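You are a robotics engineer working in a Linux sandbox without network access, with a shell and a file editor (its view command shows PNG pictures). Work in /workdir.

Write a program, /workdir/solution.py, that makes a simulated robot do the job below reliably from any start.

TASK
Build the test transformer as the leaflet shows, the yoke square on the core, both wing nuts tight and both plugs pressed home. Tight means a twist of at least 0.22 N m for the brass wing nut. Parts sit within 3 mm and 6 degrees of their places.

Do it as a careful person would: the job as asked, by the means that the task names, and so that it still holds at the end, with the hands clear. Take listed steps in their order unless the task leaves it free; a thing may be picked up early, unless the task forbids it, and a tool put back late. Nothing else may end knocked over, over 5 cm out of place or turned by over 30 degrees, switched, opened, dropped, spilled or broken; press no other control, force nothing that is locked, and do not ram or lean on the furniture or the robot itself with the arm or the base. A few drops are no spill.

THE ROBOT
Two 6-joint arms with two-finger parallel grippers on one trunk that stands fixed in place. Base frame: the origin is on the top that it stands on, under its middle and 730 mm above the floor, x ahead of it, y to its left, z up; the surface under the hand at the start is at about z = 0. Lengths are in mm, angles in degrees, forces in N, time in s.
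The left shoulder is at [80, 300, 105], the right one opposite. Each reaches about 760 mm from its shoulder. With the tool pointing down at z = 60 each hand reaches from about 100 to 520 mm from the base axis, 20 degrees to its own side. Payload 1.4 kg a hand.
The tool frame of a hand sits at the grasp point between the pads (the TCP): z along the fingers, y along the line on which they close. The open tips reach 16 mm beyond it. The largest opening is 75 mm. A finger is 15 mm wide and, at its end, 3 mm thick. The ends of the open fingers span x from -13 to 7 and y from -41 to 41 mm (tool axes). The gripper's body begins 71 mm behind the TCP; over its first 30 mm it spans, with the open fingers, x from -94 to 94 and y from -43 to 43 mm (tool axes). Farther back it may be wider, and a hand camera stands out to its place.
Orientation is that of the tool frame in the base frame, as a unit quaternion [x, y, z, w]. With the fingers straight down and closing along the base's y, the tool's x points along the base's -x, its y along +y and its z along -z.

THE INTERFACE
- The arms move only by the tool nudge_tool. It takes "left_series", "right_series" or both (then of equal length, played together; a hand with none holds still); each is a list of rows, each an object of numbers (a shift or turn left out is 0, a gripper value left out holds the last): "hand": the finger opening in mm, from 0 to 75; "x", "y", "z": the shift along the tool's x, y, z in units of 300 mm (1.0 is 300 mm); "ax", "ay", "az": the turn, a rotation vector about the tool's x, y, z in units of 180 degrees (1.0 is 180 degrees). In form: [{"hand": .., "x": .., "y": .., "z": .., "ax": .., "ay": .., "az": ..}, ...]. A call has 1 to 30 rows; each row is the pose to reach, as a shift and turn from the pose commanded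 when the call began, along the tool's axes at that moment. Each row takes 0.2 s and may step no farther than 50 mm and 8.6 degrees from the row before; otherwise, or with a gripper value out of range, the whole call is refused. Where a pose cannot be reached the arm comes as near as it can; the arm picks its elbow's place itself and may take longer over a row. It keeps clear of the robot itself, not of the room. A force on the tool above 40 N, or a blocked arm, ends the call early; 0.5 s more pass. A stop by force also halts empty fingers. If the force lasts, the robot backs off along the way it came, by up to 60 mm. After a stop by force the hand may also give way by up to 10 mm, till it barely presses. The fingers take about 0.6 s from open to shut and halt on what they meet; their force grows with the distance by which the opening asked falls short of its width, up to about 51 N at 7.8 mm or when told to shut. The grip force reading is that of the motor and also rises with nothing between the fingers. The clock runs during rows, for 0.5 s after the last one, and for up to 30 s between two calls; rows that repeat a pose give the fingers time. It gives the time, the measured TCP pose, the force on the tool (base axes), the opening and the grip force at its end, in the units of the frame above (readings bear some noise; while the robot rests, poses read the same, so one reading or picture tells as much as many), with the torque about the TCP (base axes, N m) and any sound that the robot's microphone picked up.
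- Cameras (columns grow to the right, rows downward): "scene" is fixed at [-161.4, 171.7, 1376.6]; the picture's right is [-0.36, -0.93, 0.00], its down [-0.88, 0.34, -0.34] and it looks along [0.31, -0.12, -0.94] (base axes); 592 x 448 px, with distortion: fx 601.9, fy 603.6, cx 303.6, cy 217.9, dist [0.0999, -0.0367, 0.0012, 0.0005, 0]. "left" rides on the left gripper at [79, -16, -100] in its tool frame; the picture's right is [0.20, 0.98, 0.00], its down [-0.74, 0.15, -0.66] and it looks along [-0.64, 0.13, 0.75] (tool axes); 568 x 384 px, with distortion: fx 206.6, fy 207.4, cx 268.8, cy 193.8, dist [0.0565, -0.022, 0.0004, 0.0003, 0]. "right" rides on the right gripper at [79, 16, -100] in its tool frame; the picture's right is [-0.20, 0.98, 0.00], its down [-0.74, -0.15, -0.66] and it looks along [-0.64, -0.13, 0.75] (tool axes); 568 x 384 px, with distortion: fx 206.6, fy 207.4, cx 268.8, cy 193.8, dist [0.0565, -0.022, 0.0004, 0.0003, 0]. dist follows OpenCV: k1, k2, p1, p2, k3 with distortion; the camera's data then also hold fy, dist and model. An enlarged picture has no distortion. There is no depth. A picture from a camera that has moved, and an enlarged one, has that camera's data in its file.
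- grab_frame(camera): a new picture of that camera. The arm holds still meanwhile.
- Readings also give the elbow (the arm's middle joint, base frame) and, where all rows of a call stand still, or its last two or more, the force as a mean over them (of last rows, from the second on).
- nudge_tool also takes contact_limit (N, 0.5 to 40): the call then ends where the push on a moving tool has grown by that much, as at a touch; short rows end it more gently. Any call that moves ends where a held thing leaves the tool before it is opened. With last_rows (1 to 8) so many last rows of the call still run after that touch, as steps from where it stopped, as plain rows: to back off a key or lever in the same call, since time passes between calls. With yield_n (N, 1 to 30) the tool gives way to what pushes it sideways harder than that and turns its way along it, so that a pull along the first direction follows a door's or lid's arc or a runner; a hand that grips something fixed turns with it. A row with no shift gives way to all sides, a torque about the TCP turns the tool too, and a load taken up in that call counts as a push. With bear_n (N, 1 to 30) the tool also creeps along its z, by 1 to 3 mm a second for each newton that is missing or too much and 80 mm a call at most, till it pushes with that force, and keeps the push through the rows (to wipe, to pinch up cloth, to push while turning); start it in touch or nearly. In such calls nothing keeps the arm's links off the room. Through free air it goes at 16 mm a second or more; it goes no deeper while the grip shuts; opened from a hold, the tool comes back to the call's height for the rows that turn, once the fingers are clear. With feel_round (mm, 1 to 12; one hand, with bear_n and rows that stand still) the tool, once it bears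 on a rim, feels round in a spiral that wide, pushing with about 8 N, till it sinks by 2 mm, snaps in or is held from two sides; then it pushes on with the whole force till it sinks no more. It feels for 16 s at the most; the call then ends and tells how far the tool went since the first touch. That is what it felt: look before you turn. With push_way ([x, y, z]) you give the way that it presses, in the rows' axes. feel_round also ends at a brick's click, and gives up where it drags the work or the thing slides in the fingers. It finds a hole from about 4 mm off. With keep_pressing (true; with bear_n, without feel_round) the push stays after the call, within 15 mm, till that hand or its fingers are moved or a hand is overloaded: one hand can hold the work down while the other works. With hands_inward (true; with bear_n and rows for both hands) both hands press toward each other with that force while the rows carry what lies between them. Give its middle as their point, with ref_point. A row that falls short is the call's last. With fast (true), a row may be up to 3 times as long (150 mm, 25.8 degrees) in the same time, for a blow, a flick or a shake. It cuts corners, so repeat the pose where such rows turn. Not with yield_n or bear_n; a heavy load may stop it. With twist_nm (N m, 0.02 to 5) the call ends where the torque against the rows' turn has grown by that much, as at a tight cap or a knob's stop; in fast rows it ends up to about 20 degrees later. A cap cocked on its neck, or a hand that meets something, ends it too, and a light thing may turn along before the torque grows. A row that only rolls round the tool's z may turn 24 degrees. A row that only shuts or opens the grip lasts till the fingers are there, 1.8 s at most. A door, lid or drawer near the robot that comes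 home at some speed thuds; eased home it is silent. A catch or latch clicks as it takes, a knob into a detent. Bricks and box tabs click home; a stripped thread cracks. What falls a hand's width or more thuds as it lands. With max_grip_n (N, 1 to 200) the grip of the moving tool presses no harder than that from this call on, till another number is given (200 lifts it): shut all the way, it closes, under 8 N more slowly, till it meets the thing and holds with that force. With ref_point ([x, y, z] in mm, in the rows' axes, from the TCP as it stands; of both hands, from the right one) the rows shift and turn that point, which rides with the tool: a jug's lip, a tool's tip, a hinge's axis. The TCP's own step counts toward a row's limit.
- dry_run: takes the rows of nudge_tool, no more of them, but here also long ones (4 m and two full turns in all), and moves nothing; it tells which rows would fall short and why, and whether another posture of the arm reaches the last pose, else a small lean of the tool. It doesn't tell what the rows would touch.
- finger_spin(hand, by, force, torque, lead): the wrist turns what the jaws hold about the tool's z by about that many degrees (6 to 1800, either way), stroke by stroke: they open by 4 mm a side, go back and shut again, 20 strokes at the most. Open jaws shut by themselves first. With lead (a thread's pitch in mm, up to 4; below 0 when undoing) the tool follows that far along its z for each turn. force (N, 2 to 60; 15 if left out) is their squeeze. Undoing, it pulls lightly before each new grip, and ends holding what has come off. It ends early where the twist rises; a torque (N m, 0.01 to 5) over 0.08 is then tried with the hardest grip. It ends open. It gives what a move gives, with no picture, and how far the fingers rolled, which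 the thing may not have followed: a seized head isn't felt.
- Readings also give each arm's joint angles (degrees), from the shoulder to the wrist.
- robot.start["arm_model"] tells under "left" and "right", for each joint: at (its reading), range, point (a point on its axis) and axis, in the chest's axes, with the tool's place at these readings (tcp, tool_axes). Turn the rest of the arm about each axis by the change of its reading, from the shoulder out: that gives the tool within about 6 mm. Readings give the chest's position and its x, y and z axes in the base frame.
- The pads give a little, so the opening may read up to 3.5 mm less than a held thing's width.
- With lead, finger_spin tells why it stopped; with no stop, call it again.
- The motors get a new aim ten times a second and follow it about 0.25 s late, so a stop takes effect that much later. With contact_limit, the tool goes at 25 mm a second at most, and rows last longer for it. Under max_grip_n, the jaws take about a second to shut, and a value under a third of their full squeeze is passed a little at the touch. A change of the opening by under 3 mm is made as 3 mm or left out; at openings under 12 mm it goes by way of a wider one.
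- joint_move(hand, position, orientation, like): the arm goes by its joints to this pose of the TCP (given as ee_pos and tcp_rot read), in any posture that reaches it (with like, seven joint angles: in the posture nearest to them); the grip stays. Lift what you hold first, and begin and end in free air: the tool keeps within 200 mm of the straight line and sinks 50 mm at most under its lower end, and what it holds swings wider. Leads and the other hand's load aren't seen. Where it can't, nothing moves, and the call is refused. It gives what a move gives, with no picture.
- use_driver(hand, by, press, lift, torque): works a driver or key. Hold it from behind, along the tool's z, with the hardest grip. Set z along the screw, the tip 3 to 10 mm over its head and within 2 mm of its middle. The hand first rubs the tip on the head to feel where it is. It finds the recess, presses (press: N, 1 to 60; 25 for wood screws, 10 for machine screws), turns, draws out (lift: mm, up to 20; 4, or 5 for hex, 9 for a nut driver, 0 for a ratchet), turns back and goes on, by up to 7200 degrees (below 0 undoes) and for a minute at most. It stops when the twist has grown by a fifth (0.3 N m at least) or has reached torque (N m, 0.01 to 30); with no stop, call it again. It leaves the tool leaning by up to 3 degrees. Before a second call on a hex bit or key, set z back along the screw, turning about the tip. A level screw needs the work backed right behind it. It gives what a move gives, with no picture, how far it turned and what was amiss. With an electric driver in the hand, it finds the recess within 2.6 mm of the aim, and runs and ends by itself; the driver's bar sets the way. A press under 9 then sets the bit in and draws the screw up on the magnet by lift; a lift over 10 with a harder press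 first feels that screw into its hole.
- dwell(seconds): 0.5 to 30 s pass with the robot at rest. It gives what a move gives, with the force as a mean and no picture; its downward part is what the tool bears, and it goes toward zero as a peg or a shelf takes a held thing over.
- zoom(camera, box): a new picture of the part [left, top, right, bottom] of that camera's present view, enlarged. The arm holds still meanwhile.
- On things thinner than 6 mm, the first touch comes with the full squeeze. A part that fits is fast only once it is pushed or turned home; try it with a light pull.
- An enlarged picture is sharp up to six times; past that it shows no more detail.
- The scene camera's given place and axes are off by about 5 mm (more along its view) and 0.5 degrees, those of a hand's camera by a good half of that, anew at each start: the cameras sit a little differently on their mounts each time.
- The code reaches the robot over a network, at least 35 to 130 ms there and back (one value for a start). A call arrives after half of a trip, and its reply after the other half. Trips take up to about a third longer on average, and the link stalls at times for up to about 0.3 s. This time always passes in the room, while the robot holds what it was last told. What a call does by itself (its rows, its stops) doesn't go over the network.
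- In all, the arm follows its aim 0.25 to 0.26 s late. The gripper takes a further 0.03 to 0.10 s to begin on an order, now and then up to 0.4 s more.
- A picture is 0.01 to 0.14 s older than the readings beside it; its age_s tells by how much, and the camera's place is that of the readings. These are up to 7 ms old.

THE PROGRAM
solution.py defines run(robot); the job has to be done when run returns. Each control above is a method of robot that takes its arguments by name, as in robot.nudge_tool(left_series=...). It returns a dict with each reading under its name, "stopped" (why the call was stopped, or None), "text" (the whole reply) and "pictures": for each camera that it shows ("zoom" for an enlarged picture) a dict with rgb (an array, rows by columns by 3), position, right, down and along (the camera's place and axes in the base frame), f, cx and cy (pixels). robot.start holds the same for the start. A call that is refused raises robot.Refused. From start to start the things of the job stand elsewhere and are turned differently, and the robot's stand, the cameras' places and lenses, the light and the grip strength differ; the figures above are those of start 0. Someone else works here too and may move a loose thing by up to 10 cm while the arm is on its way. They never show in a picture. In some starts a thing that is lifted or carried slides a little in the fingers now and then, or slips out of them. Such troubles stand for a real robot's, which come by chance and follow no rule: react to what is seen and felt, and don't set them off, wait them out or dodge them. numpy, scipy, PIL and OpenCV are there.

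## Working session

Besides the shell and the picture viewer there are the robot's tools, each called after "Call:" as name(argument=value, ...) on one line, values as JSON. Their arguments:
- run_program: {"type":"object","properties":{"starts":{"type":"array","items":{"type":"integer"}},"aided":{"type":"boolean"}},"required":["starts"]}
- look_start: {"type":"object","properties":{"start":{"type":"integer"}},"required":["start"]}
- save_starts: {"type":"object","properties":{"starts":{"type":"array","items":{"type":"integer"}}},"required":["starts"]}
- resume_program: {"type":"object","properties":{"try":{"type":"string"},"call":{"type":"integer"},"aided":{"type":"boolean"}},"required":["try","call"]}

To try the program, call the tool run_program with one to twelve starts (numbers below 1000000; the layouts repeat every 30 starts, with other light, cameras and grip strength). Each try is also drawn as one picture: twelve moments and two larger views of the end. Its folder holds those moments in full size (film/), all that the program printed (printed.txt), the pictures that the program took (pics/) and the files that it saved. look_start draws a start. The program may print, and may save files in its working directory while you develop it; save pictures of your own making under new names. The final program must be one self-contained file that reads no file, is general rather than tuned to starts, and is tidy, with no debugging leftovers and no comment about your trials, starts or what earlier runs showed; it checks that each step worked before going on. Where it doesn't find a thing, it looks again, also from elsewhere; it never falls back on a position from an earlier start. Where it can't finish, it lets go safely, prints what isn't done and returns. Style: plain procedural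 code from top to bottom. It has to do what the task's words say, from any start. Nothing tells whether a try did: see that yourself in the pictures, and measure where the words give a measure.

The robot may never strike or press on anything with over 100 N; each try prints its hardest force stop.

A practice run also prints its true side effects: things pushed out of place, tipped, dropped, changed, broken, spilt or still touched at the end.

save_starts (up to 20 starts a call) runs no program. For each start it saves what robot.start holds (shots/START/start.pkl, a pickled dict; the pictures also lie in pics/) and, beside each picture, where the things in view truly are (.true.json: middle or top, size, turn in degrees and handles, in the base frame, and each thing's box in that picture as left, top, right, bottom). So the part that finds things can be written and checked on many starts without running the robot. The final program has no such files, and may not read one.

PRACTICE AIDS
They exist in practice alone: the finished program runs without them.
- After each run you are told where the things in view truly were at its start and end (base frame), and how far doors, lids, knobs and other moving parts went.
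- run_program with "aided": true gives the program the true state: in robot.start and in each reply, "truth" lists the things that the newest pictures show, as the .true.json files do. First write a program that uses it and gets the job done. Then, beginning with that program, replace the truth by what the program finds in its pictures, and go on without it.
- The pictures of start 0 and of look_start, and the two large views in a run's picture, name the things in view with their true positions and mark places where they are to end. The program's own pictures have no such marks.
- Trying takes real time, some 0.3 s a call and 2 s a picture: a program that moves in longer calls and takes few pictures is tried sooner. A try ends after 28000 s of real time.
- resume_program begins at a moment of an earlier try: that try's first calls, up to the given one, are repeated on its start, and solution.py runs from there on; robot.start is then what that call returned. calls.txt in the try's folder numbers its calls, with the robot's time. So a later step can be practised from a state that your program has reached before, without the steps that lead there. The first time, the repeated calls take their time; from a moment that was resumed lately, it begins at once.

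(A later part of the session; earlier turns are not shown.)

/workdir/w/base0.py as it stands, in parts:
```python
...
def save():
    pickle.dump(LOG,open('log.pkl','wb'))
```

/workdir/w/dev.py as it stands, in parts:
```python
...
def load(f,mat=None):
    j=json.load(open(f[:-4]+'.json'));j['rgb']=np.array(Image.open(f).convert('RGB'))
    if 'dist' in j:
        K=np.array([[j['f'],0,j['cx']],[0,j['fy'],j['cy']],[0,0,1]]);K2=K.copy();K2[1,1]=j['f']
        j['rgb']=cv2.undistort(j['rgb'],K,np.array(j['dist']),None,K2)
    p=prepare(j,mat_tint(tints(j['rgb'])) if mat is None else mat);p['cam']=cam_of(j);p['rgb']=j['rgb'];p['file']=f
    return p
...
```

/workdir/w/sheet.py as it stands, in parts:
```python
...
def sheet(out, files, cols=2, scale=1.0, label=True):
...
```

Call:
run_program(starts=[200,201,202,203,204,205,206,207,208,209,210,211], aided=false)

```text
start 200: the program ran to its end; ended at 941 s after 497 calls; force stops 0; side effects: none; picture: runs/022_start200/film.png
truly, at the start (base frame, mm): fibre spacer middle [266.0, 253.0, 14.0], turned 77.0 degrees; red coil middle [390.0, 304.0, 35.0], turned -18.0 degrees; fibre spacer middle [260.0, -109.0, 14.0], turned 48.0 degrees; blue coil middle [354.0, -63.0, 35.0], turned -107.0 degrees; insulating plate middle [280.0, 435.0, 25.0], turned -90.0 degrees; iron yoke middle [380.0, 435.0, 23.0], turned -86.0 degrees; clamp bar middle [455.0, 370.0, 26.0], turned -90.0 degrees; brass wing nut middle [431.0, -30.0, 18.0], turned 93.0 degrees; brass wing nut middle [276.0, -183.0, 18.0], turned -83.0 degrees; bridging plug middle [408.0, -157.0, 17.0], turned -5.0 degrees; lamp plug middle [427.0, -292.0, 17.0], turned -30.0 degrees; yellow measuring lead middle [462.0,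 -372.0, 2.0]; blue measuring lead middle [461.0, -425.0, 2.0]; black measuring lead middle [461.0, 572.0, 2.0]; red measuring lead middle [461.0, 625.0, 2.0]; yellow test plug middle [592.0, -358.0, 7.0], turned -90.0 degrees
truly, at the end (base frame, mm): fibre spacer middle [345.0, 142.0, 58.0], turned 90.0 degrees; red coil middle [337.0, 142.0, 87.0], turned -91.0 degrees; fibre spacer middle [345.0, 58.0, 58.0], turned 180.0 degrees; blue coil middle [337.0, 58.0, 87.0], turned -90.0 degrees; insulating plate middle [345.0, 100.0, 115.0], turned 90.0 degrees; iron yoke middle [345.0, 100.0, 133.0], turned 90.0 degrees; clamp bar middle [344.0, 99.0, 150.0], turned 90.0 degrees; brass wing nut middle [345.0, 190.0, 164.0], turned 37.0 degrees; brass wing nut middle [345.0, 10.0, 164.0], turned 99.0 degrees; bridging plug middle [309.0, 143.0, 117.0], turned 89.0 degrees; lamp plug middle [309.0, 58.0, 121.0], turned 90.0 degrees; blue measuring lead middle [461.0, -425.0, 2.0]; yellow measuring lead middle [462.0, -372.0, 2.0]; black measuring lead middle [461.0, 572.0, 2.0]; red measuring lead middle [461.0, 625.0, 2.0]; transformer stand middle [345.0, 100.0, 89.0], turned -90.0 degrees
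The transformer is built.

start 201: the program ran to its end; ended at 920 s after 471 calls; force stops 0; side effects: none; picture: runs/022_start201/film.png
truly, at the start (base frame, mm): fibre spacer middle [267.0, 185.0, 14.0], turned 157.0 degrees; red coil middle [339.0, 162.0, 35.0], turned 0.0 degrees; fibre spacer middle [270.0, -225.0, 14.0], turned -90.0 degrees; blue coil middle [387.0, -261.0, 35.0], turned -68.0 degrees; insulating plate middle [280.0, 285.0, 25.0], turned -90.0 degrees; iron yoke middle [350.0, 268.0, 23.0], turned -100.0 degrees; clamp bar middle [455.0, 220.0, 26.0], turned -90.0 degrees; brass wing nut middle [337.0, -377.0, 18.0], turned -169.0 degrees; brass wing nut middle [336.0, -324.0, 18.0], turned -178.0 degrees; bridging plug middle [406.0, -338.0, 17.0], turned 149.0 degrees; lamp plug middle [472.0, -342.0, 17.0], turned -54.0 degrees; black measuring lead middle [461.0, 422.0, 2.0]; red measuring lead middle [461.0, 475.0, 2.0]; black test plug middle [592.0, 408.0, 7.0], turned -90.0 degrees; transformer stand middle [345.0, -50.0, 89.0], turned -90.0 degrees; yellow measuring lead middle [462.0, -522.0, 2.0]
truly, at the end (base frame, mm): fibre spacer middle [344.0, -7.0, 58.0], turned 0.0 degrees; red coil middle [337.0, -8.0, 87.0], turned -90.0 degrees; fibre spacer middle [344.0, -92.0, 58.0], turned -90.0 degrees; blue coil middle [337.0, -92.0, 87.0], turned -90.0 degrees; insulating plate middle [345.0, -50.0, 115.0], turned -90.0 degrees; iron yoke middle [345.0, -50.0, 133.0], turned 90.0 degrees; clamp bar middle [345.0, -50.0, 150.0], turned -90.0 degrees; brass wing nut middle [345.0, 40.0, 164.0], turned 99.0 degrees; bridging plug middle [309.0, -8.0, 117.0], turned 90.0 degrees; lamp plug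 middle [309.0, -92.0, 121.0], turned 90.0 degrees; black measuring lead middle [461.0, 422.0, 2.0]; red measuring lead middle [461.0, 475.0, 2.0]; yellow measuring lead middle [462.0, -522.0, 2.0]; blue measuring lead middle [461.0, -575.0, 2.0]; black test plug middle [592.0, 436.0, 7.0], turned -90.0 degrees; red test plug middle [592.0, 461.0, 7.0], turned -90.0 degrees
The transformer is built.

start 202: the program ran to its end; ended at 921 s after 497 calls; force stops 0; side effects: none; picture: runs/022_start202/film.png
truly, at the start (base frame, mm): fibre spacer middle [270.0, 75.0, 14.0], turned -90.0 degrees; red coil middle [358.0, 92.0, 35.0], turned -65.0 degrees; fibre spacer middle [258.0, -301.0, 14.0], turned 93.0 degrees; blue coil middle [357.0, -292.0, 35.0], turned -110.0 degrees; insulating plate middle [280.0, 235.0, 25.0], turned -90.0 degrees; iron yoke middle [380.0, 235.0, 23.0], turned -86.0 degrees; clamp bar middle [455.0, 170.0, 26.0], turned -90.0 degrees; brass wing nut middle [270.0, -370.0, 20.0], turned -120.0 degrees; brass wing nut middle [314.0, -386.0, 18.0], turned 66.0 degrees; bridging plug middle [405.0, -411.0, 17.0], turned -170.0 degrees; lamp plug middle [427.0, -461.0, 17.0], turned -64.0 degrees; black measuring lead middle [461.0, 372.0, 2.0]; red measuring lead middle [461.0, 425.0, 2.0]; transformer stand middle [345.0, -100.0, 89.0], turned -90.0 degrees; transformer kit board middle [365.0, -100.0, 13.0], turned -90.0 degrees; black test plug middle [592.0, 358.0, 7.0], turned -90.0 degrees
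truly, at the end (base frame, mm): fibre spacer middle [345.0, -58.0, 58.0], turned 180.0 degrees; red coil middle [338.0, -59.0, 87.0], turned -90.0 degrees; fibre spacer middle [345.0, -142.0, 58.0], turned -90.0 degrees; blue coil middle [337.0, -142.0, 87.0], turned -90.0 degrees; insulating plate middle [345.0, -100.0, 115.0], turned -90.0 degrees; iron yoke middle [345.0, -101.0, 133.0], turned -90.0 degrees; clamp bar middle [345.0, -100.0, 150.0], turned -91.0 degrees; brass wing nut middle [345.0, -10.0, 164.0], turned -84.0 degrees; bridging plug middle [310.0, -59.0, 117.0], turned 90.0 degrees; lamp plug middle [309.0, -143.0, 122.0], turned 90.0 degrees; red measuring lead middle [461.0, 425.0, 2.0]; black measuring lead middle [461.0, 372.0, 2.0]; yellow measuring lead middle [462.0, -572.0, 2.0]; blue measuring lead middle [461.0, -625.0, 2.0]; red test plug middle [592.0, 439.0, 7.0], turned -90.0 degrees; red test plug middle [592.0, 411.0, 7.0], turned -90.0 degrees
The transformer is built.

start 203: the program ran to its end; ended at 1009 s after 513 calls; force stops 0; side effects: none; picture: runs/022_start203/film.png
truly, at the start (base frame, mm): fibre spacer middle [294.0, 135.0, 14.0], turned -169.0 degrees; red coil middle [383.0, 107.0, 35.0], turned -91.0 degrees; fibre spacer middle [270.0, -275.0, 14.0], turned -90.0 degrees; blue coil middle [357.0, -292.0, 35.0], turned -110.0 degrees; insulating plate middle [280.0, 235.0, 25.0], turned -90.0 degrees; iron yoke middle [380.0, 235.0, 23.0], turned -86.0 degrees; clamp bar middle [455.0, 170.0, 26.0], turned -90.0 degrees; brass wing nut middle [429.0, -269.0, 18.0], turned 115.0 degrees; brass wing nut middle [401.0, -396.0, 18.0], turned 107.0 degrees; bridging plug middle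 [326.0, -428.0, 17.0], turned -60.0 degrees; lamp plug middle [485.0, -368.0, 17.0], turned -147.0 degrees; black measuring lead middle [461.0, 372.0, 2.0]; red measuring lead middle [461.0, 425.0, 2.0]; transformer stand middle [345.0, -100.0, 89.0], turned -90.0 degrees; transformer kit board middle [365.0, -100.0, 13.0], turned -90.0 degrees; black test plug middle [592.0, 358.0, 7.0], turned -90.0 degrees
truly, at the end (base frame, mm): fibre spacer middle [345.0, -58.0, 58.0], turned 180.0 degrees; red coil middle [337.0, -58.0, 87.0], turned -90.0 degrees; fibre spacer middle [345.0, -142.0, 58.0], turned -90.0 degrees; blue coil middle [337.0, -142.0, 87.0], turned -90.0 degrees; insulating plate middle [345.0, -100.0, 115.0], turned -90.0 degrees; iron yoke middle [344.0, -100.0, 133.0], turned -90.0 degrees; clamp bar middle [344.0, -101.0, 150.0], turned -90.0 degrees; brass wing nut middle [345.0, -10.0, 164.0], turned 98.0 degrees; brass wing nut middle [345.0, -190.0, 164.0], turned 68.0 degrees; bridging plug middle [309.0, -57.0, 117.0], turned 90.0 degrees; lamp plug middle [309.0, -142.0, 121.0], turned 90.0 degrees; red measuring lead middle [461.0, 425.0, 2.0]; black measuring lead middle [461.0, 372.0, 2.0]; yellow measuring lead middle [462.0, -572.0, 2.0]; blue measuring lead middle [461.0, -625.0, 2.0]; red test plug middle [592.0, 439.0, 7.0], turned -90.0 degrees
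The transformer is built.

start 204: the program ran to its end; ended at 1162 s after 597 calls; force stops 0; side effects: none; picture: runs/022_start204/film.png
truly, at the start (base frame, mm): fibre spacer middle [270.0, 275.0, 14.0], turned -90.0 degrees; red coil middle [357.0, 264.0, 35.0], turned 152.0 degrees; fibre spacer middle [279.0, -168.0, 14.0], turned 91.0 degrees; blue coil middle [401.0, -111.0, 35.0], turned 135.0 degrees; insulating plate middle [280.0, 435.0, 25.0], turned -90.0 degrees; iron yoke middle [376.0, 369.0, 23.0], turned 160.0 degrees; clamp bar middle [455.0, 370.0, 26.0], turned -90.0 degrees; brass wing nut middle [407.0, -216.0, 18.0], turned -74.0 degrees; brass wing nut middle [261.0, -22.0, 18.0], turned 79.0 degrees; bridging plug middle [370.0, -190.0, 32.0], turned -90.0 degrees; lamp plug middle [485.0, -70.0, 17.0], turned 95.0 degrees; yellow measuring lead middle [462.0, -372.0, 2.0]; blue measuring lead middle [461.0, -425.0, 2.0]; transformer stand middle [345.0, 100.0, 89.0], turned -90.0 degrees; yellow test plug middle [592.0, -358.0, 7.0], turned -90.0 degrees; transformer kit board middle [365.0, 100.0, 13.0], turned -90.0 degrees
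truly, at the end (base frame, mm): fibre spacer middle [345.0, 143.0, 58.0], turned -180.0 degrees; red coil middle [337.0, 143.0, 87.0], turned -91.0 degrees; fibre spacer middle [345.0, 58.0, 58.0], turned 90.0 degrees; blue coil middle [338.0, 59.0, 87.0], turned -90.0 degrees; insulating plate middle [345.0, 101.0, 115.0], turned 90.0 degrees; iron yoke middle [345.0, 100.0, 133.0], turned 90.0 degrees; clamp bar middle [344.0, 101.0, 150.0], turned 90.0 degrees; brass wing nut middle [345.0, 10.0, 164.0], turned 100.0 degrees; brass wing nut middle [345.0, 190.0, 164.0], turned 38.0 degrees; bridging plug middle [309.0, 143.0, 118.0], turned -91.0 degrees; lamp plug middle [310.0, 59.0, 121.0], turned 90.0 degrees; blue measuring lead middle [461.0, -425.0, 2.0]; yellow measuring lead middle [462.0, -372.0, 2.0]; black measuring lead middle [461.0, 572.0, 2.0]; red measuring lead middle [461.0, 625.0, 2.0]; blue test plug middle [592.0, -439.0, 7.0], turned -90.0 degrees
The transformer is built.

start 205: the program ran to its end; ended at 917 s after 483 calls; force stops 0; side effects: none; picture: runs/022_start205/film.png
truly, at the start (base frame, mm): fibre spacer middle [261.0, 146.0, 14.0], turned 127.0 degrees; red coil middle [358.0, 142.0, 35.0], turned -65.0 degrees; fibre spacer middle [270.0, -225.0, 14.0], turned -90.0 degrees; blue coil middle [357.0, -242.0, 35.0], turned -110.0 degrees; insulating plate middle [280.0, 285.0, 25.0], turned -90.0 degrees; iron yoke middle [380.0, 285.0, 23.0], turned -86.0 degrees; clamp bar middle [455.0, 220.0, 26.0], turned -90.0 degrees; brass wing nut middle [294.0, -326.0, 18.0], turned -98.0 degrees; brass wing nut middle [428.0, -369.0, 18.0], turned 175.0 degrees; bridging plug middle [422.0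, -287.0, 17.0], turned -91.0 degrees; lamp plug middle [500.0, -181.0, 17.0], turned -137.0 degrees; black measuring lead middle [461.0, 422.0, 2.0]; red measuring lead middle [461.0, 475.0, 2.0]; black test plug middle [592.0, 408.0, 7.0], turned -90.0 degrees; yellow measuring lead middle [462.0, -522.0, 2.0]; transformer stand middle [345.0, -50.0, 89.0], turned -90.0 degrees
truly, at the end (base frame, mm): fibre spacer middle [345.0, -8.0, 58.0], turned 0.0 degrees; red coil middle [338.0, -8.0, 87.0], turned -90.0 degrees; fibre spacer middle [345.0, -92.0, 58.0], turned 0.0 degrees; blue coil middle [337.0, -92.0, 87.0], turned -90.0 degrees; insulating plate middle [345.0, -50.0, 115.0], turned -90.0 degrees; iron yoke middle [344.0, -51.0, 133.0], turned 90.0 degrees; clamp bar middle [344.0, -50.0, 150.0], turned -90.0 degrees; brass wing nut middle [345.0, 40.0, 164.0], turned 128.0 degrees; brass wing nut middle [345.0, -140.0, 164.0], turned 99.0 degrees; bridging plug middle [310.0, -7.0, 118.0], turned 90.0 degrees; lamp plug middle [310.0, -93.0, 122.0], turned 90.0 degrees; black measuring lead middle [461.0, 422.0, 2.0]; red measuring lead middle [461.0, 475.0, 2.0]; yellow measuring lead middle [462.0, -522.0, 2.0]; blue measuring lead middle [461.0, -575.0, 2.0]; black test plug middle [592.0, 436.0, 7.0], turned -90.0 degrees
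The transformer is built.

start 206: the program ran to its end; ended at 952 s after 503 calls; force stops 0; side effects: none; picture: runs/022_start206/film.png
truly, at the start (base frame, mm): fibre spacer middle [213.0, 175.0, 14.0], turned 71.0 degrees; red coil middle [308.0, 142.0, 35.0], turned -65.0 degrees; fibre spacer middle [220.0, -225.0, 14.0], turned -90.0 degrees; blue coil middle [298.0, -222.0, 35.0], turned 17.0 degrees; insulating plate middle [230.0, 285.0, 25.0], turned -90.0 degrees; iron yoke middle [306.0, 277.0, 23.0], turned -94.0 degrees; clamp bar middle [405.0, 220.0, 26.0], turned -90.0 degrees; brass wing nut middle [369.0, -372.0, 18.0], turned -119.0 degrees; brass wing nut middle [378.0, -241.0, 18.0], turned -92.0 degrees; bridging plug middle [208.0, -323.0, 17.0], turned -65.0 degrees; lamp plug middle [388.0, -420.0, 17.0], turned -114.0 degrees; black measuring lead middle [411.0, 422.0, 2.0]; red measuring lead middle [411.0, 475.0, 2.0]; transformer leaflet middle [595.0, 178.0, 133.0], turned -90.0 degrees; washing basket middle [593.0, -190.0, 60.0], turned -90.0 degrees; blue antistatic t-shirt middle [585.0, -167.0, 49.0], its own corners (two of the hem, then the upper outer ends) [[493.0, -176.0, 10.0], [595.0, -148.0, 7.0], [504.0, -296.0, 17.0], [517.0, -108.0, 6.0]], the middle of its top edge [693.0, -199.0, 10.0], 12% lying open
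truly, at the end (base frame, mm): fibre spacer middle [295.0, -8.0, 58.0], turned 0.0 degrees; red coil middle [288.0, -8.0, 87.0], turned -90.0 degrees; fibre spacer middle [295.0, -92.0, 58.0], turned 0.0 degrees; blue coil middle [287.0, -92.0, 87.0], turned -91.0 degrees; insulating plate middle [295.0, -50.0, 115.0], turned -90.0 degrees; iron yoke middle [295.0, -50.0, 133.0], turned -90.0 degrees; clamp bar middle [295.0, -50.0, 150.0], turned -90.0 degrees; brass wing nut middle [295.0, -140.0, 164.0], turned 69.0 degrees; bridging plug middle [260.0, -8.0, 117.0], turned 90.0 degrees; lamp plug middle [260.0, -92.0, 122.0], turned 89.0 degrees; black measuring lead middle [411.0, 422.0, 2.0]; red measuring lead middle [411.0, 475.0, 2.0]; yellow measuring lead middle [412.0, -522.0, 2.0]; blue measuring lead middle [411.0, -575.0, 2.0]; black test plug middle [542.0, 436.0, 7.0], turned -90.0 degrees; red test plug middle [542.0, 461.0, 7.0], turned -90.0 degrees
The transformer is built.

start 207: the program ran to its end; ended at 1062 s after 510 calls; force stops 0; side effects: none; picture: runs/022_start207/film.png
truly, at the start (base frame, mm): fibre spacer middle [220.0, 175.0, 14.0], turned -90.0 degrees; red coil middle [324.0, 197.0, 35.0], turned 25.0 degrees; fibre spacer middle [208.0, -222.0, 14.0], turned 42.0 degrees; blue coil middle [378.0, -188.0, 35.0], turned 175.0 degrees; insulating plate middle [230.0, 335.0, 25.0], turned -90.0 degrees; iron yoke middle [309.0, 335.0, 23.0], turned 103.0 degrees; clamp bar middle [405.0, 270.0, 26.0], turned -90.0 degrees; brass wing nut middle [360.0, -268.0, 18.0], turned 85.0 degrees; brass wing nut middle [370.0, -318.0, 18.0], turned -105.0 degrees; bridging plug middle [279.0, -300.0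, 17.0], turned 53.0 degrees; lamp plug middle [452.0, -161.0, 17.0], turned -94.0 degrees; transformer leaflet middle [595.0, 228.0, 133.0], turned -90.0 degrees; black measuring lead middle [411.0, 472.0, 2.0]; yellow measuring lead middle [412.0, -472.0, 2.0]; black test plug middle [542.0, 458.0, 7.0], turned -90.0 degrees; yellow test plug middle [542.0, -458.0, 7.0], turned -90.0 degrees
truly, at the end (base frame, mm): fibre spacer middle [295.0, 42.0, 58.0], turned 180.0 degrees; red coil middle [287.0, 42.0, 87.0], turned -90.0 degrees; fibre spacer middle [295.0, -42.0, 58.0], turned 0.0 degrees; blue coil middle [287.0, -42.0, 87.0], turned -90.0 degrees; insulating plate middle [295.0, 0.0, 115.0], turned -90.0 degrees; iron yoke middle [295.0, 0.0, 133.0], turned 91.0 degrees; clamp bar middle [295.0, 0.0, 150.0], turned -90.0 degrees; brass wing nut middle [295.0, 90.0, 164.0], turned 128.0 degrees; brass wing nut middle [295.0, -90.0, 164.0], turned 72.0 degrees; bridging plug middle [259.0, 42.0, 117.0], turned 90.0 degrees; lamp plug middle [259.0, -42.0, 121.0], turned 90.0 degrees; black measuring lead middle [411.0, 472.0, 2.0]; yellow measuring lead middle [412.0, -472.0, 2.0]; red measuring lead middle [411.0, 525.0, 2.0]; blue measuring lead middle [411.0, -525.0, 2.0]; black test plug middle [542.0, 458.0, 7.0], turned -90.0 degrees
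The transformer is built.

start 208: the program ran to its end; ended at 1065 s after 533 calls; force stops 0; side effects: none; picture: runs/022_start208/film.png
truly, at the start (base frame, mm): fibre spacer middle [207.0, 132.0, 14.0], turned 153.0 degrees; red coil middle [317.0, 61.0, 35.0], turned 176.0 degrees; fibre spacer middle [220.0, -275.0, 14.0], turned -90.0 degrees; blue coil middle [307.0, -292.0, 35.0], turned -110.0 degrees; insulating plate middle [230.0, 235.0, 25.0], turned -90.0 degrees; iron yoke middle [330.0, 235.0, 23.0], turned -86.0 degrees; clamp bar middle [405.0, 170.0, 26.0], turned -90.0 degrees; brass wing nut middle [277.0, -392.0, 18.0], turned -38.0 degrees; brass wing nut middle [210.0, -396.0, 18.0], turned -147.0 degrees; bridging plug middle [381.0, -297.0, 17.0], turned -104.0 degrees; lamp plug middle [427.0, -449.0, 17.0], turned 74.0 degrees; black measuring lead middle [411.0, 372.0, 2.0]; red measuring lead middle [411.0, 425.0, 2.0]; black test plug middle [542.0, 358.0, 7.0], turned -90.0 degrees; black test plug middle [542.0, 386.0, 7.0], turned -90.0 degrees; red test plug middle [542.0, 411.0, 7.0], turned -90.0 degrees
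truly, at the end (base frame, mm): fibre spacer middle [295.0, -58.0, 58.0], turned -91.0 degrees; red coil middle [288.0, -58.0, 87.0], turned -90.0 degrees; fibre spacer middle [295.0, -142.0, 58.0], turned 90.0 degrees; blue coil middle [287.0, -142.0, 87.0], turned -90.0 degrees; insulating plate middle [295.0, -100.0, 115.0], turned -90.0 degrees; iron yoke middle [295.0, -99.0, 133.0], turned -90.0 degrees; clamp bar middle [295.0, -101.0, 150.0], turned -90.0 degrees; brass wing nut middle [295.0, -10.0, 164.0], turned 129.0 degrees; bridging plug middle [260.0, -58.0, 117.0], turned 90.0 degrees; lamp plug middle [260.0, -142.0, 121.0], turned 90.0 degrees; red measuring lead middle [411.0, 425.0, 2.0]; black measuring lead middle [411.0, 372.0, 2.0]; yellow measuring lead middle [412.0, -572.0, 2.0]; blue measuring lead middle [411.0, -625.0, 2.0]; red test plug middle [542.0, 439.0, 7.0], turned -90.0 degrees; yellow test plug middle [542.0, -558.0, 7.0], turned -90.0 degrees
The transformer is built.

start 209: the program ran to its end; ended at 965 s after 503 calls; force stops 0; side effects: none; picture: runs/022_start209/film.png
truly, at the start (base frame, mm): fibre spacer middle [261.0, 208.0, 14.0], turned 175.0 degrees; red coil middle [358.0, 192.0, 35.0], turned -65.0 degrees; fibre spacer middle [301.0, -195.0, 14.0], turned -125.0 degrees; blue coil middle [412.0, -196.0, 35.0], turned -18.0 degrees; insulating plate middle [280.0, 335.0, 25.0], turned -90.0 degrees; iron yoke middle [350.0, 303.0, 23.0], turned -81.0 degrees; clamp bar middle [455.0, 270.0, 26.0], turned -90.0 degrees; brass wing nut middle [406.0, -343.0, 18.0], turned 148.0 degrees; brass wing nut middle [290.0, -274.0, 18.0], turned -57.0 degrees; bridging plug middle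 [408.0, -304.0, 17.0], turned -166.0 degrees; lamp plug middle [444.0, -400.0, 17.0], turned 179.0 degrees; black measuring lead middle [461.0, 472.0, 2.0]; yellow measuring lead middle [462.0, -472.0, 2.0]; transformer leaflet middle [645.0, 228.0, 133.0], turned -90.0 degrees; red measuring lead middle [461.0, 525.0, 2.0]; blue measuring lead middle [461.0, -525.0, 2.0]
truly, at the end (base frame, mm): fibre spacer middle [345.0, 42.0, 58.0], turned 90.0 degrees; red coil middle [337.0, 42.0, 87.0], turned -90.0 degrees; fibre spacer middle [345.0, -42.0, 58.0], turned -91.0 degrees; blue coil middle [337.0, -42.0, 87.0], turned -90.0 degrees; insulating plate middle [345.0, 0.0, 115.0], turned -90.0 degrees; iron yoke middle [345.0, 0.0, 133.0], turned 90.0 degrees; clamp bar middle [345.0, 1.0, 150.0], turned -91.0 degrees; brass wing nut middle [345.0, -90.0, 164.0], turned 100.0 degrees; brass wing nut middle [345.0, 90.0, 164.0], turned 125.0 degrees; bridging plug middle [309.0, 43.0, 118.0], turned 90.0 degrees; lamp plug middle [309.0, -42.0, 122.0], turned 90.0 degrees; yellow measuring lead middle [462.0, -472.0, 2.0]; black measuring lead middle [461.0, 472.0, 2.0]; blue measuring lead middle [461.0, -525.0, 2.0]; red measuring lead middle [461.0, 525.0, 2.0]; yellow test plug middle [592.0, -458.0, 7.0], turned -90.0 degrees
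The transformer is built.

start 210: the program ran to its end; ended at 978 s after 506 calls; force stops 0; side effects: none; picture: runs/022_start210/film.png
truly, at the start (base frame, mm): fibre spacer middle [270.0, 175.0, 14.0], turned -90.0 degrees; red coil middle [358.0, 192.0, 35.0], turned -65.0 degrees; fibre spacer middle [319.0, -221.0, 14.0], turned 92.0 degrees; blue coil middle [422.0, -224.0, 35.0], turned 139.0 degrees; insulating plate middle [280.0, 335.0, 25.0], turned -90.0 degrees; iron yoke middle [380.0, 335.0, 23.0], turned -86.0 degrees; clamp bar middle [455.0, 270.0, 26.0], turned -90.0 degrees; brass wing nut middle [327.0, -280.0, 18.0], turned 179.0 degrees; brass wing nut middle [270.0, -340.0, 20.0], turned -60.0 degrees; bridging plug middle [415.0, -301.0, 17.0], turned -35.0 degrees; lamp plug middle [492.0, -114.0, 17.0], turned 30.0 degrees; black measuring lead middle [461.0, 472.0, 2.0]; yellow measuring lead middle [462.0, -472.0, 2.0]; transformer leaflet middle [645.0, 228.0, 133.0], turned -90.0 degrees; red measuring lead middle [461.0, 525.0, 2.0]; blue measuring lead middle [461.0, -525.0, 2.0]
truly, at the end (base frame, mm): fibre spacer middle [345.0, 42.0, 58.0], turned -180.0 degrees; red coil middle [338.0, 42.0, 87.0], turned -90.0 degrees; fibre spacer middle [345.0, -42.0, 58.0], turned 180.0 degrees; blue coil middle [337.0, -42.0, 87.0], turned -90.0 degrees; insulating plate middle [345.0, 0.0, 115.0], turned -90.0 degrees; iron yoke middle [345.0, -1.0, 133.0], turned 90.0 degrees; clamp bar middle [344.0, -1.0, 150.0], turned -90.0 degrees; brass wing nut middle [345.0, 90.0, 164.0], turned 127.0 degrees; brass wing nut middle [345.0, -90.0, 164.0], turned -82.0 degrees; bridging plug middle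 [310.0, 42.0, 117.0], turned 90.0 degrees; lamp plug middle [309.0, -43.0, 121.0], turned 90.0 degrees; black measuring lead middle [461.0, 472.0, 2.0]; yellow measuring lead middle [462.0, -472.0, 2.0]; red measuring lead middle [461.0, 525.0, 2.0]; blue measuring lead middle [461.0, -525.0, 2.0]; yellow test plug middle [592.0, -458.0, 7.0], turned -90.0 degrees
The transformer is built.

start 211: the program ran to its end; ended at 1047 s after 513 calls; force stops 0; side effects: none; picture: runs/022_start211/film.png
truly, at the start (base frame, mm): fibre spacer middle [259.0, 191.0, 14.0], turned -54.0 degrees; red coil middle [381.0, 199.0, 35.0], turned -147.0 degrees; fibre spacer middle [270.0, -175.0, 14.0], turned -90.0 degrees; blue coil middle [371.0, -230.0, 35.0], turned 93.0 degrees; insulating plate middle [280.0, 335.0, 25.0], turned -90.0 degrees; iron yoke middle [380.0, 335.0, 23.0], turned -86.0 degrees; clamp bar middle [455.0, 270.0, 26.0], turned -90.0 degrees; brass wing nut middle [279.0, -284.0, 18.0], turned 114.0 degrees; brass wing nut middle [299.0, -340.0, 18.0], turned -102.0 degrees; bridging plug middle [411.0, -315.0, 17.0], turned -169.0 degrees; lamp plug middle [386.0, -443.0, 16.0], turned -72.0 degrees; black measuring lead middle [461.0, 472.0, 2.0]; yellow measuring lead middle [462.0, -472.0, 2.0]; transformer leaflet middle [645.0, 228.0, 133.0], turned -90.0 degrees; red measuring lead middle [461.0, 525.0, 2.0]; blue measuring lead middle [461.0, -525.0, 2.0]
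truly, at the end (base frame, mm): fibre spacer middle [345.0, 42.0, 58.0], turned 180.0 degrees; red coil middle [337.0, 42.0, 87.0], turned -90.0 degrees; fibre spacer middle [345.0, -42.0, 58.0], turned 0.0 degrees; blue coil middle [337.0, -42.0, 87.0], turned -90.0 degrees; insulating plate middle [345.0, 0.0, 115.0], turned -90.0 degrees; iron yoke middle [346.0, -1.0, 133.0], turned 90.0 degrees; clamp bar middle [345.0, 0.0, 150.0], turned -91.0 degrees; brass wing nut middle [345.0, 90.0, 164.0], turned 125.0 degrees; brass wing nut middle [345.0, -90.0, 164.0], turned 96.0 degrees; bridging plug middle [309.0, 41.0, 117.0], turned 90.0 degrees; lamp plug middle [309.0, -43.0, 122.0], turned 90.0 degrees; yellow measuring lead middle [462.0, -472.0, 2.0]; black measuring lead middle [461.0, 472.0, 2.0]; blue measuring lead middle [461.0, -525.0, 2.0]; red measuring lead middle [461.0, 525.0, 2.0]; yellow test plug middle [592.0, -458.0, 7.0], turned -90.0 degrees
The transformer is built.
```

```bash
cd /workdir; md5sum solution.py; ls runs/022_start201 runs/022_start201/film; ls runs/022_start201/pics | wc -l; sed -n '300,304p' runs/022_start201/calls.txt | cut -c1-300; cat runs/022_start201/printed.txt
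```

```text
f248a8c44ea91c381a7481cbf7b090a5  solution.py
runs/022_start201:
calls.txt
film
film.png
pics
printed.txt
solution.py

runs/022_start201/film:
00_0s.png
01_25s.png
02_54s.png
03_120s.png
04_157s.png
05_223s.png
06_277s.png
07_348s.png
08_430s.png
09_604s.png
10_755s.png
11_920s.png
350
300 600.8 s nudge_tool
301 601.0 s zoom
302 603.7 s nudge_tool
303 604.5 s nudge_tool
304 605.7 s nudge_tool
The transformer is built.
```

View /workdir/runs/022_start201/film.png

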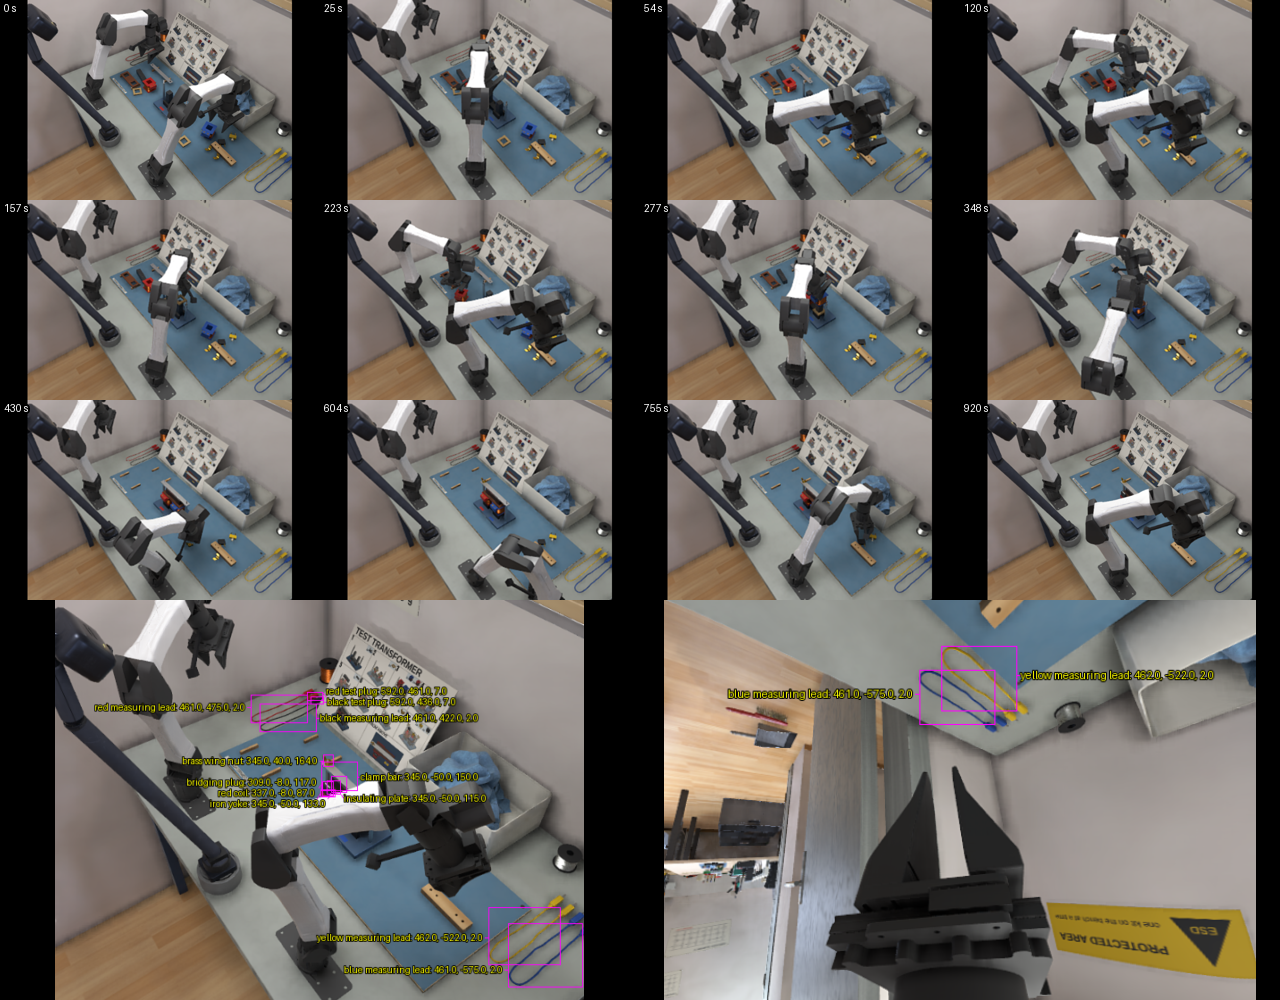

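```bash
cd /workdir; cmp solution.py runs/022_start201/solution.py && echo same; ls runs/022_start201/pics | tail -8; head -3 runs/022_start201/calls.txt; tail -3 runs/022_start201/calls.txt; cat runs/022_start201/pics/$(ls runs/022_start201/pics | grep json | tail -1) | head -c 600
```

```text
same
499_zoom.json
499_zoom.png
504_zoom.json
504_zoom.png
508_zoom.json
508_zoom.png
517_zoom.json
517_zoom.png
1 2.8 s nudge_tool
2 5.6 s nudge_tool
3 9.3 s nudge_tool
469 915.8 s nudge_tool
470 915.8 s zoom
471 919.7 s nudge_tool
{"position": [201.9, -85.4, 233.7], "right": [0.1582, 0.9853, 0.0642], "down": [0.4681, -0.132, 0.8737], "along": [0.8694, -0.1081, -0.4822], "f": 605.8, "cx": 308.9, "cy": 395.7, "age_s": 0.029}
```

```bash
cd /workdir; cat > w/ends.py <<'EOF'
# contact sheet: for each start, the last picture that looks at each stud
import sys, glob, json, numpy as np
from PIL import Image, ImageDraw
tiles=[]
for arg in sys.argv[1:]:
    run,x,y=arg.split(':');x,y=float(x),float(y)
    for s in (1,-1):
        best=None
        for f in sorted(glob.glob('runs/%s/pics/*_zoom.json'%run)):
            j=json.load(open(f));im=Image.open(f[:-4]+'png')
            d=np.array([x,y+90*s,162])-j['position']
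            c=np.array([d@j['right'],d@j['down'],d@j['along']])
            u=c[:2]/c[2]*j['f']+(j['cx'],j['cy'])
            if 0<c[2]<230 and np.abs(u-np.array(im.size)/2).max()<70 and j['f']/c[2]>2.2: best=(f,im,u,j['f']/c[2])
        f,im,u,k=best;r=34*k
        t=im.crop((int(u[0]-r),int(u[1]-r),int(u[0]+r),int(u[1]+r))).resize((300,300),Image.LANCZOS)
        ImageDraw.Draw(t).text((4,4),'%s %s %s'%(run,'left' if s>0 else 'right',f.split('/')[-1][:3]),fill=(255,255,0));tiles.append(t)
n=4;sheet=Image.new('RGB',(300*n,300*((len(tiles)+n-1)//n)))
for i,t in enumerate(tiles): sheet.paste(t,(300*(i%n),300*(i//n)))
sheet.save('w/a.png')
EOF
python3 w/ends.py 022_start201:345:-50 022_start202:345:-100 022_start206:295:-50 022_start208:295:-100
```

```text
(no output)
```

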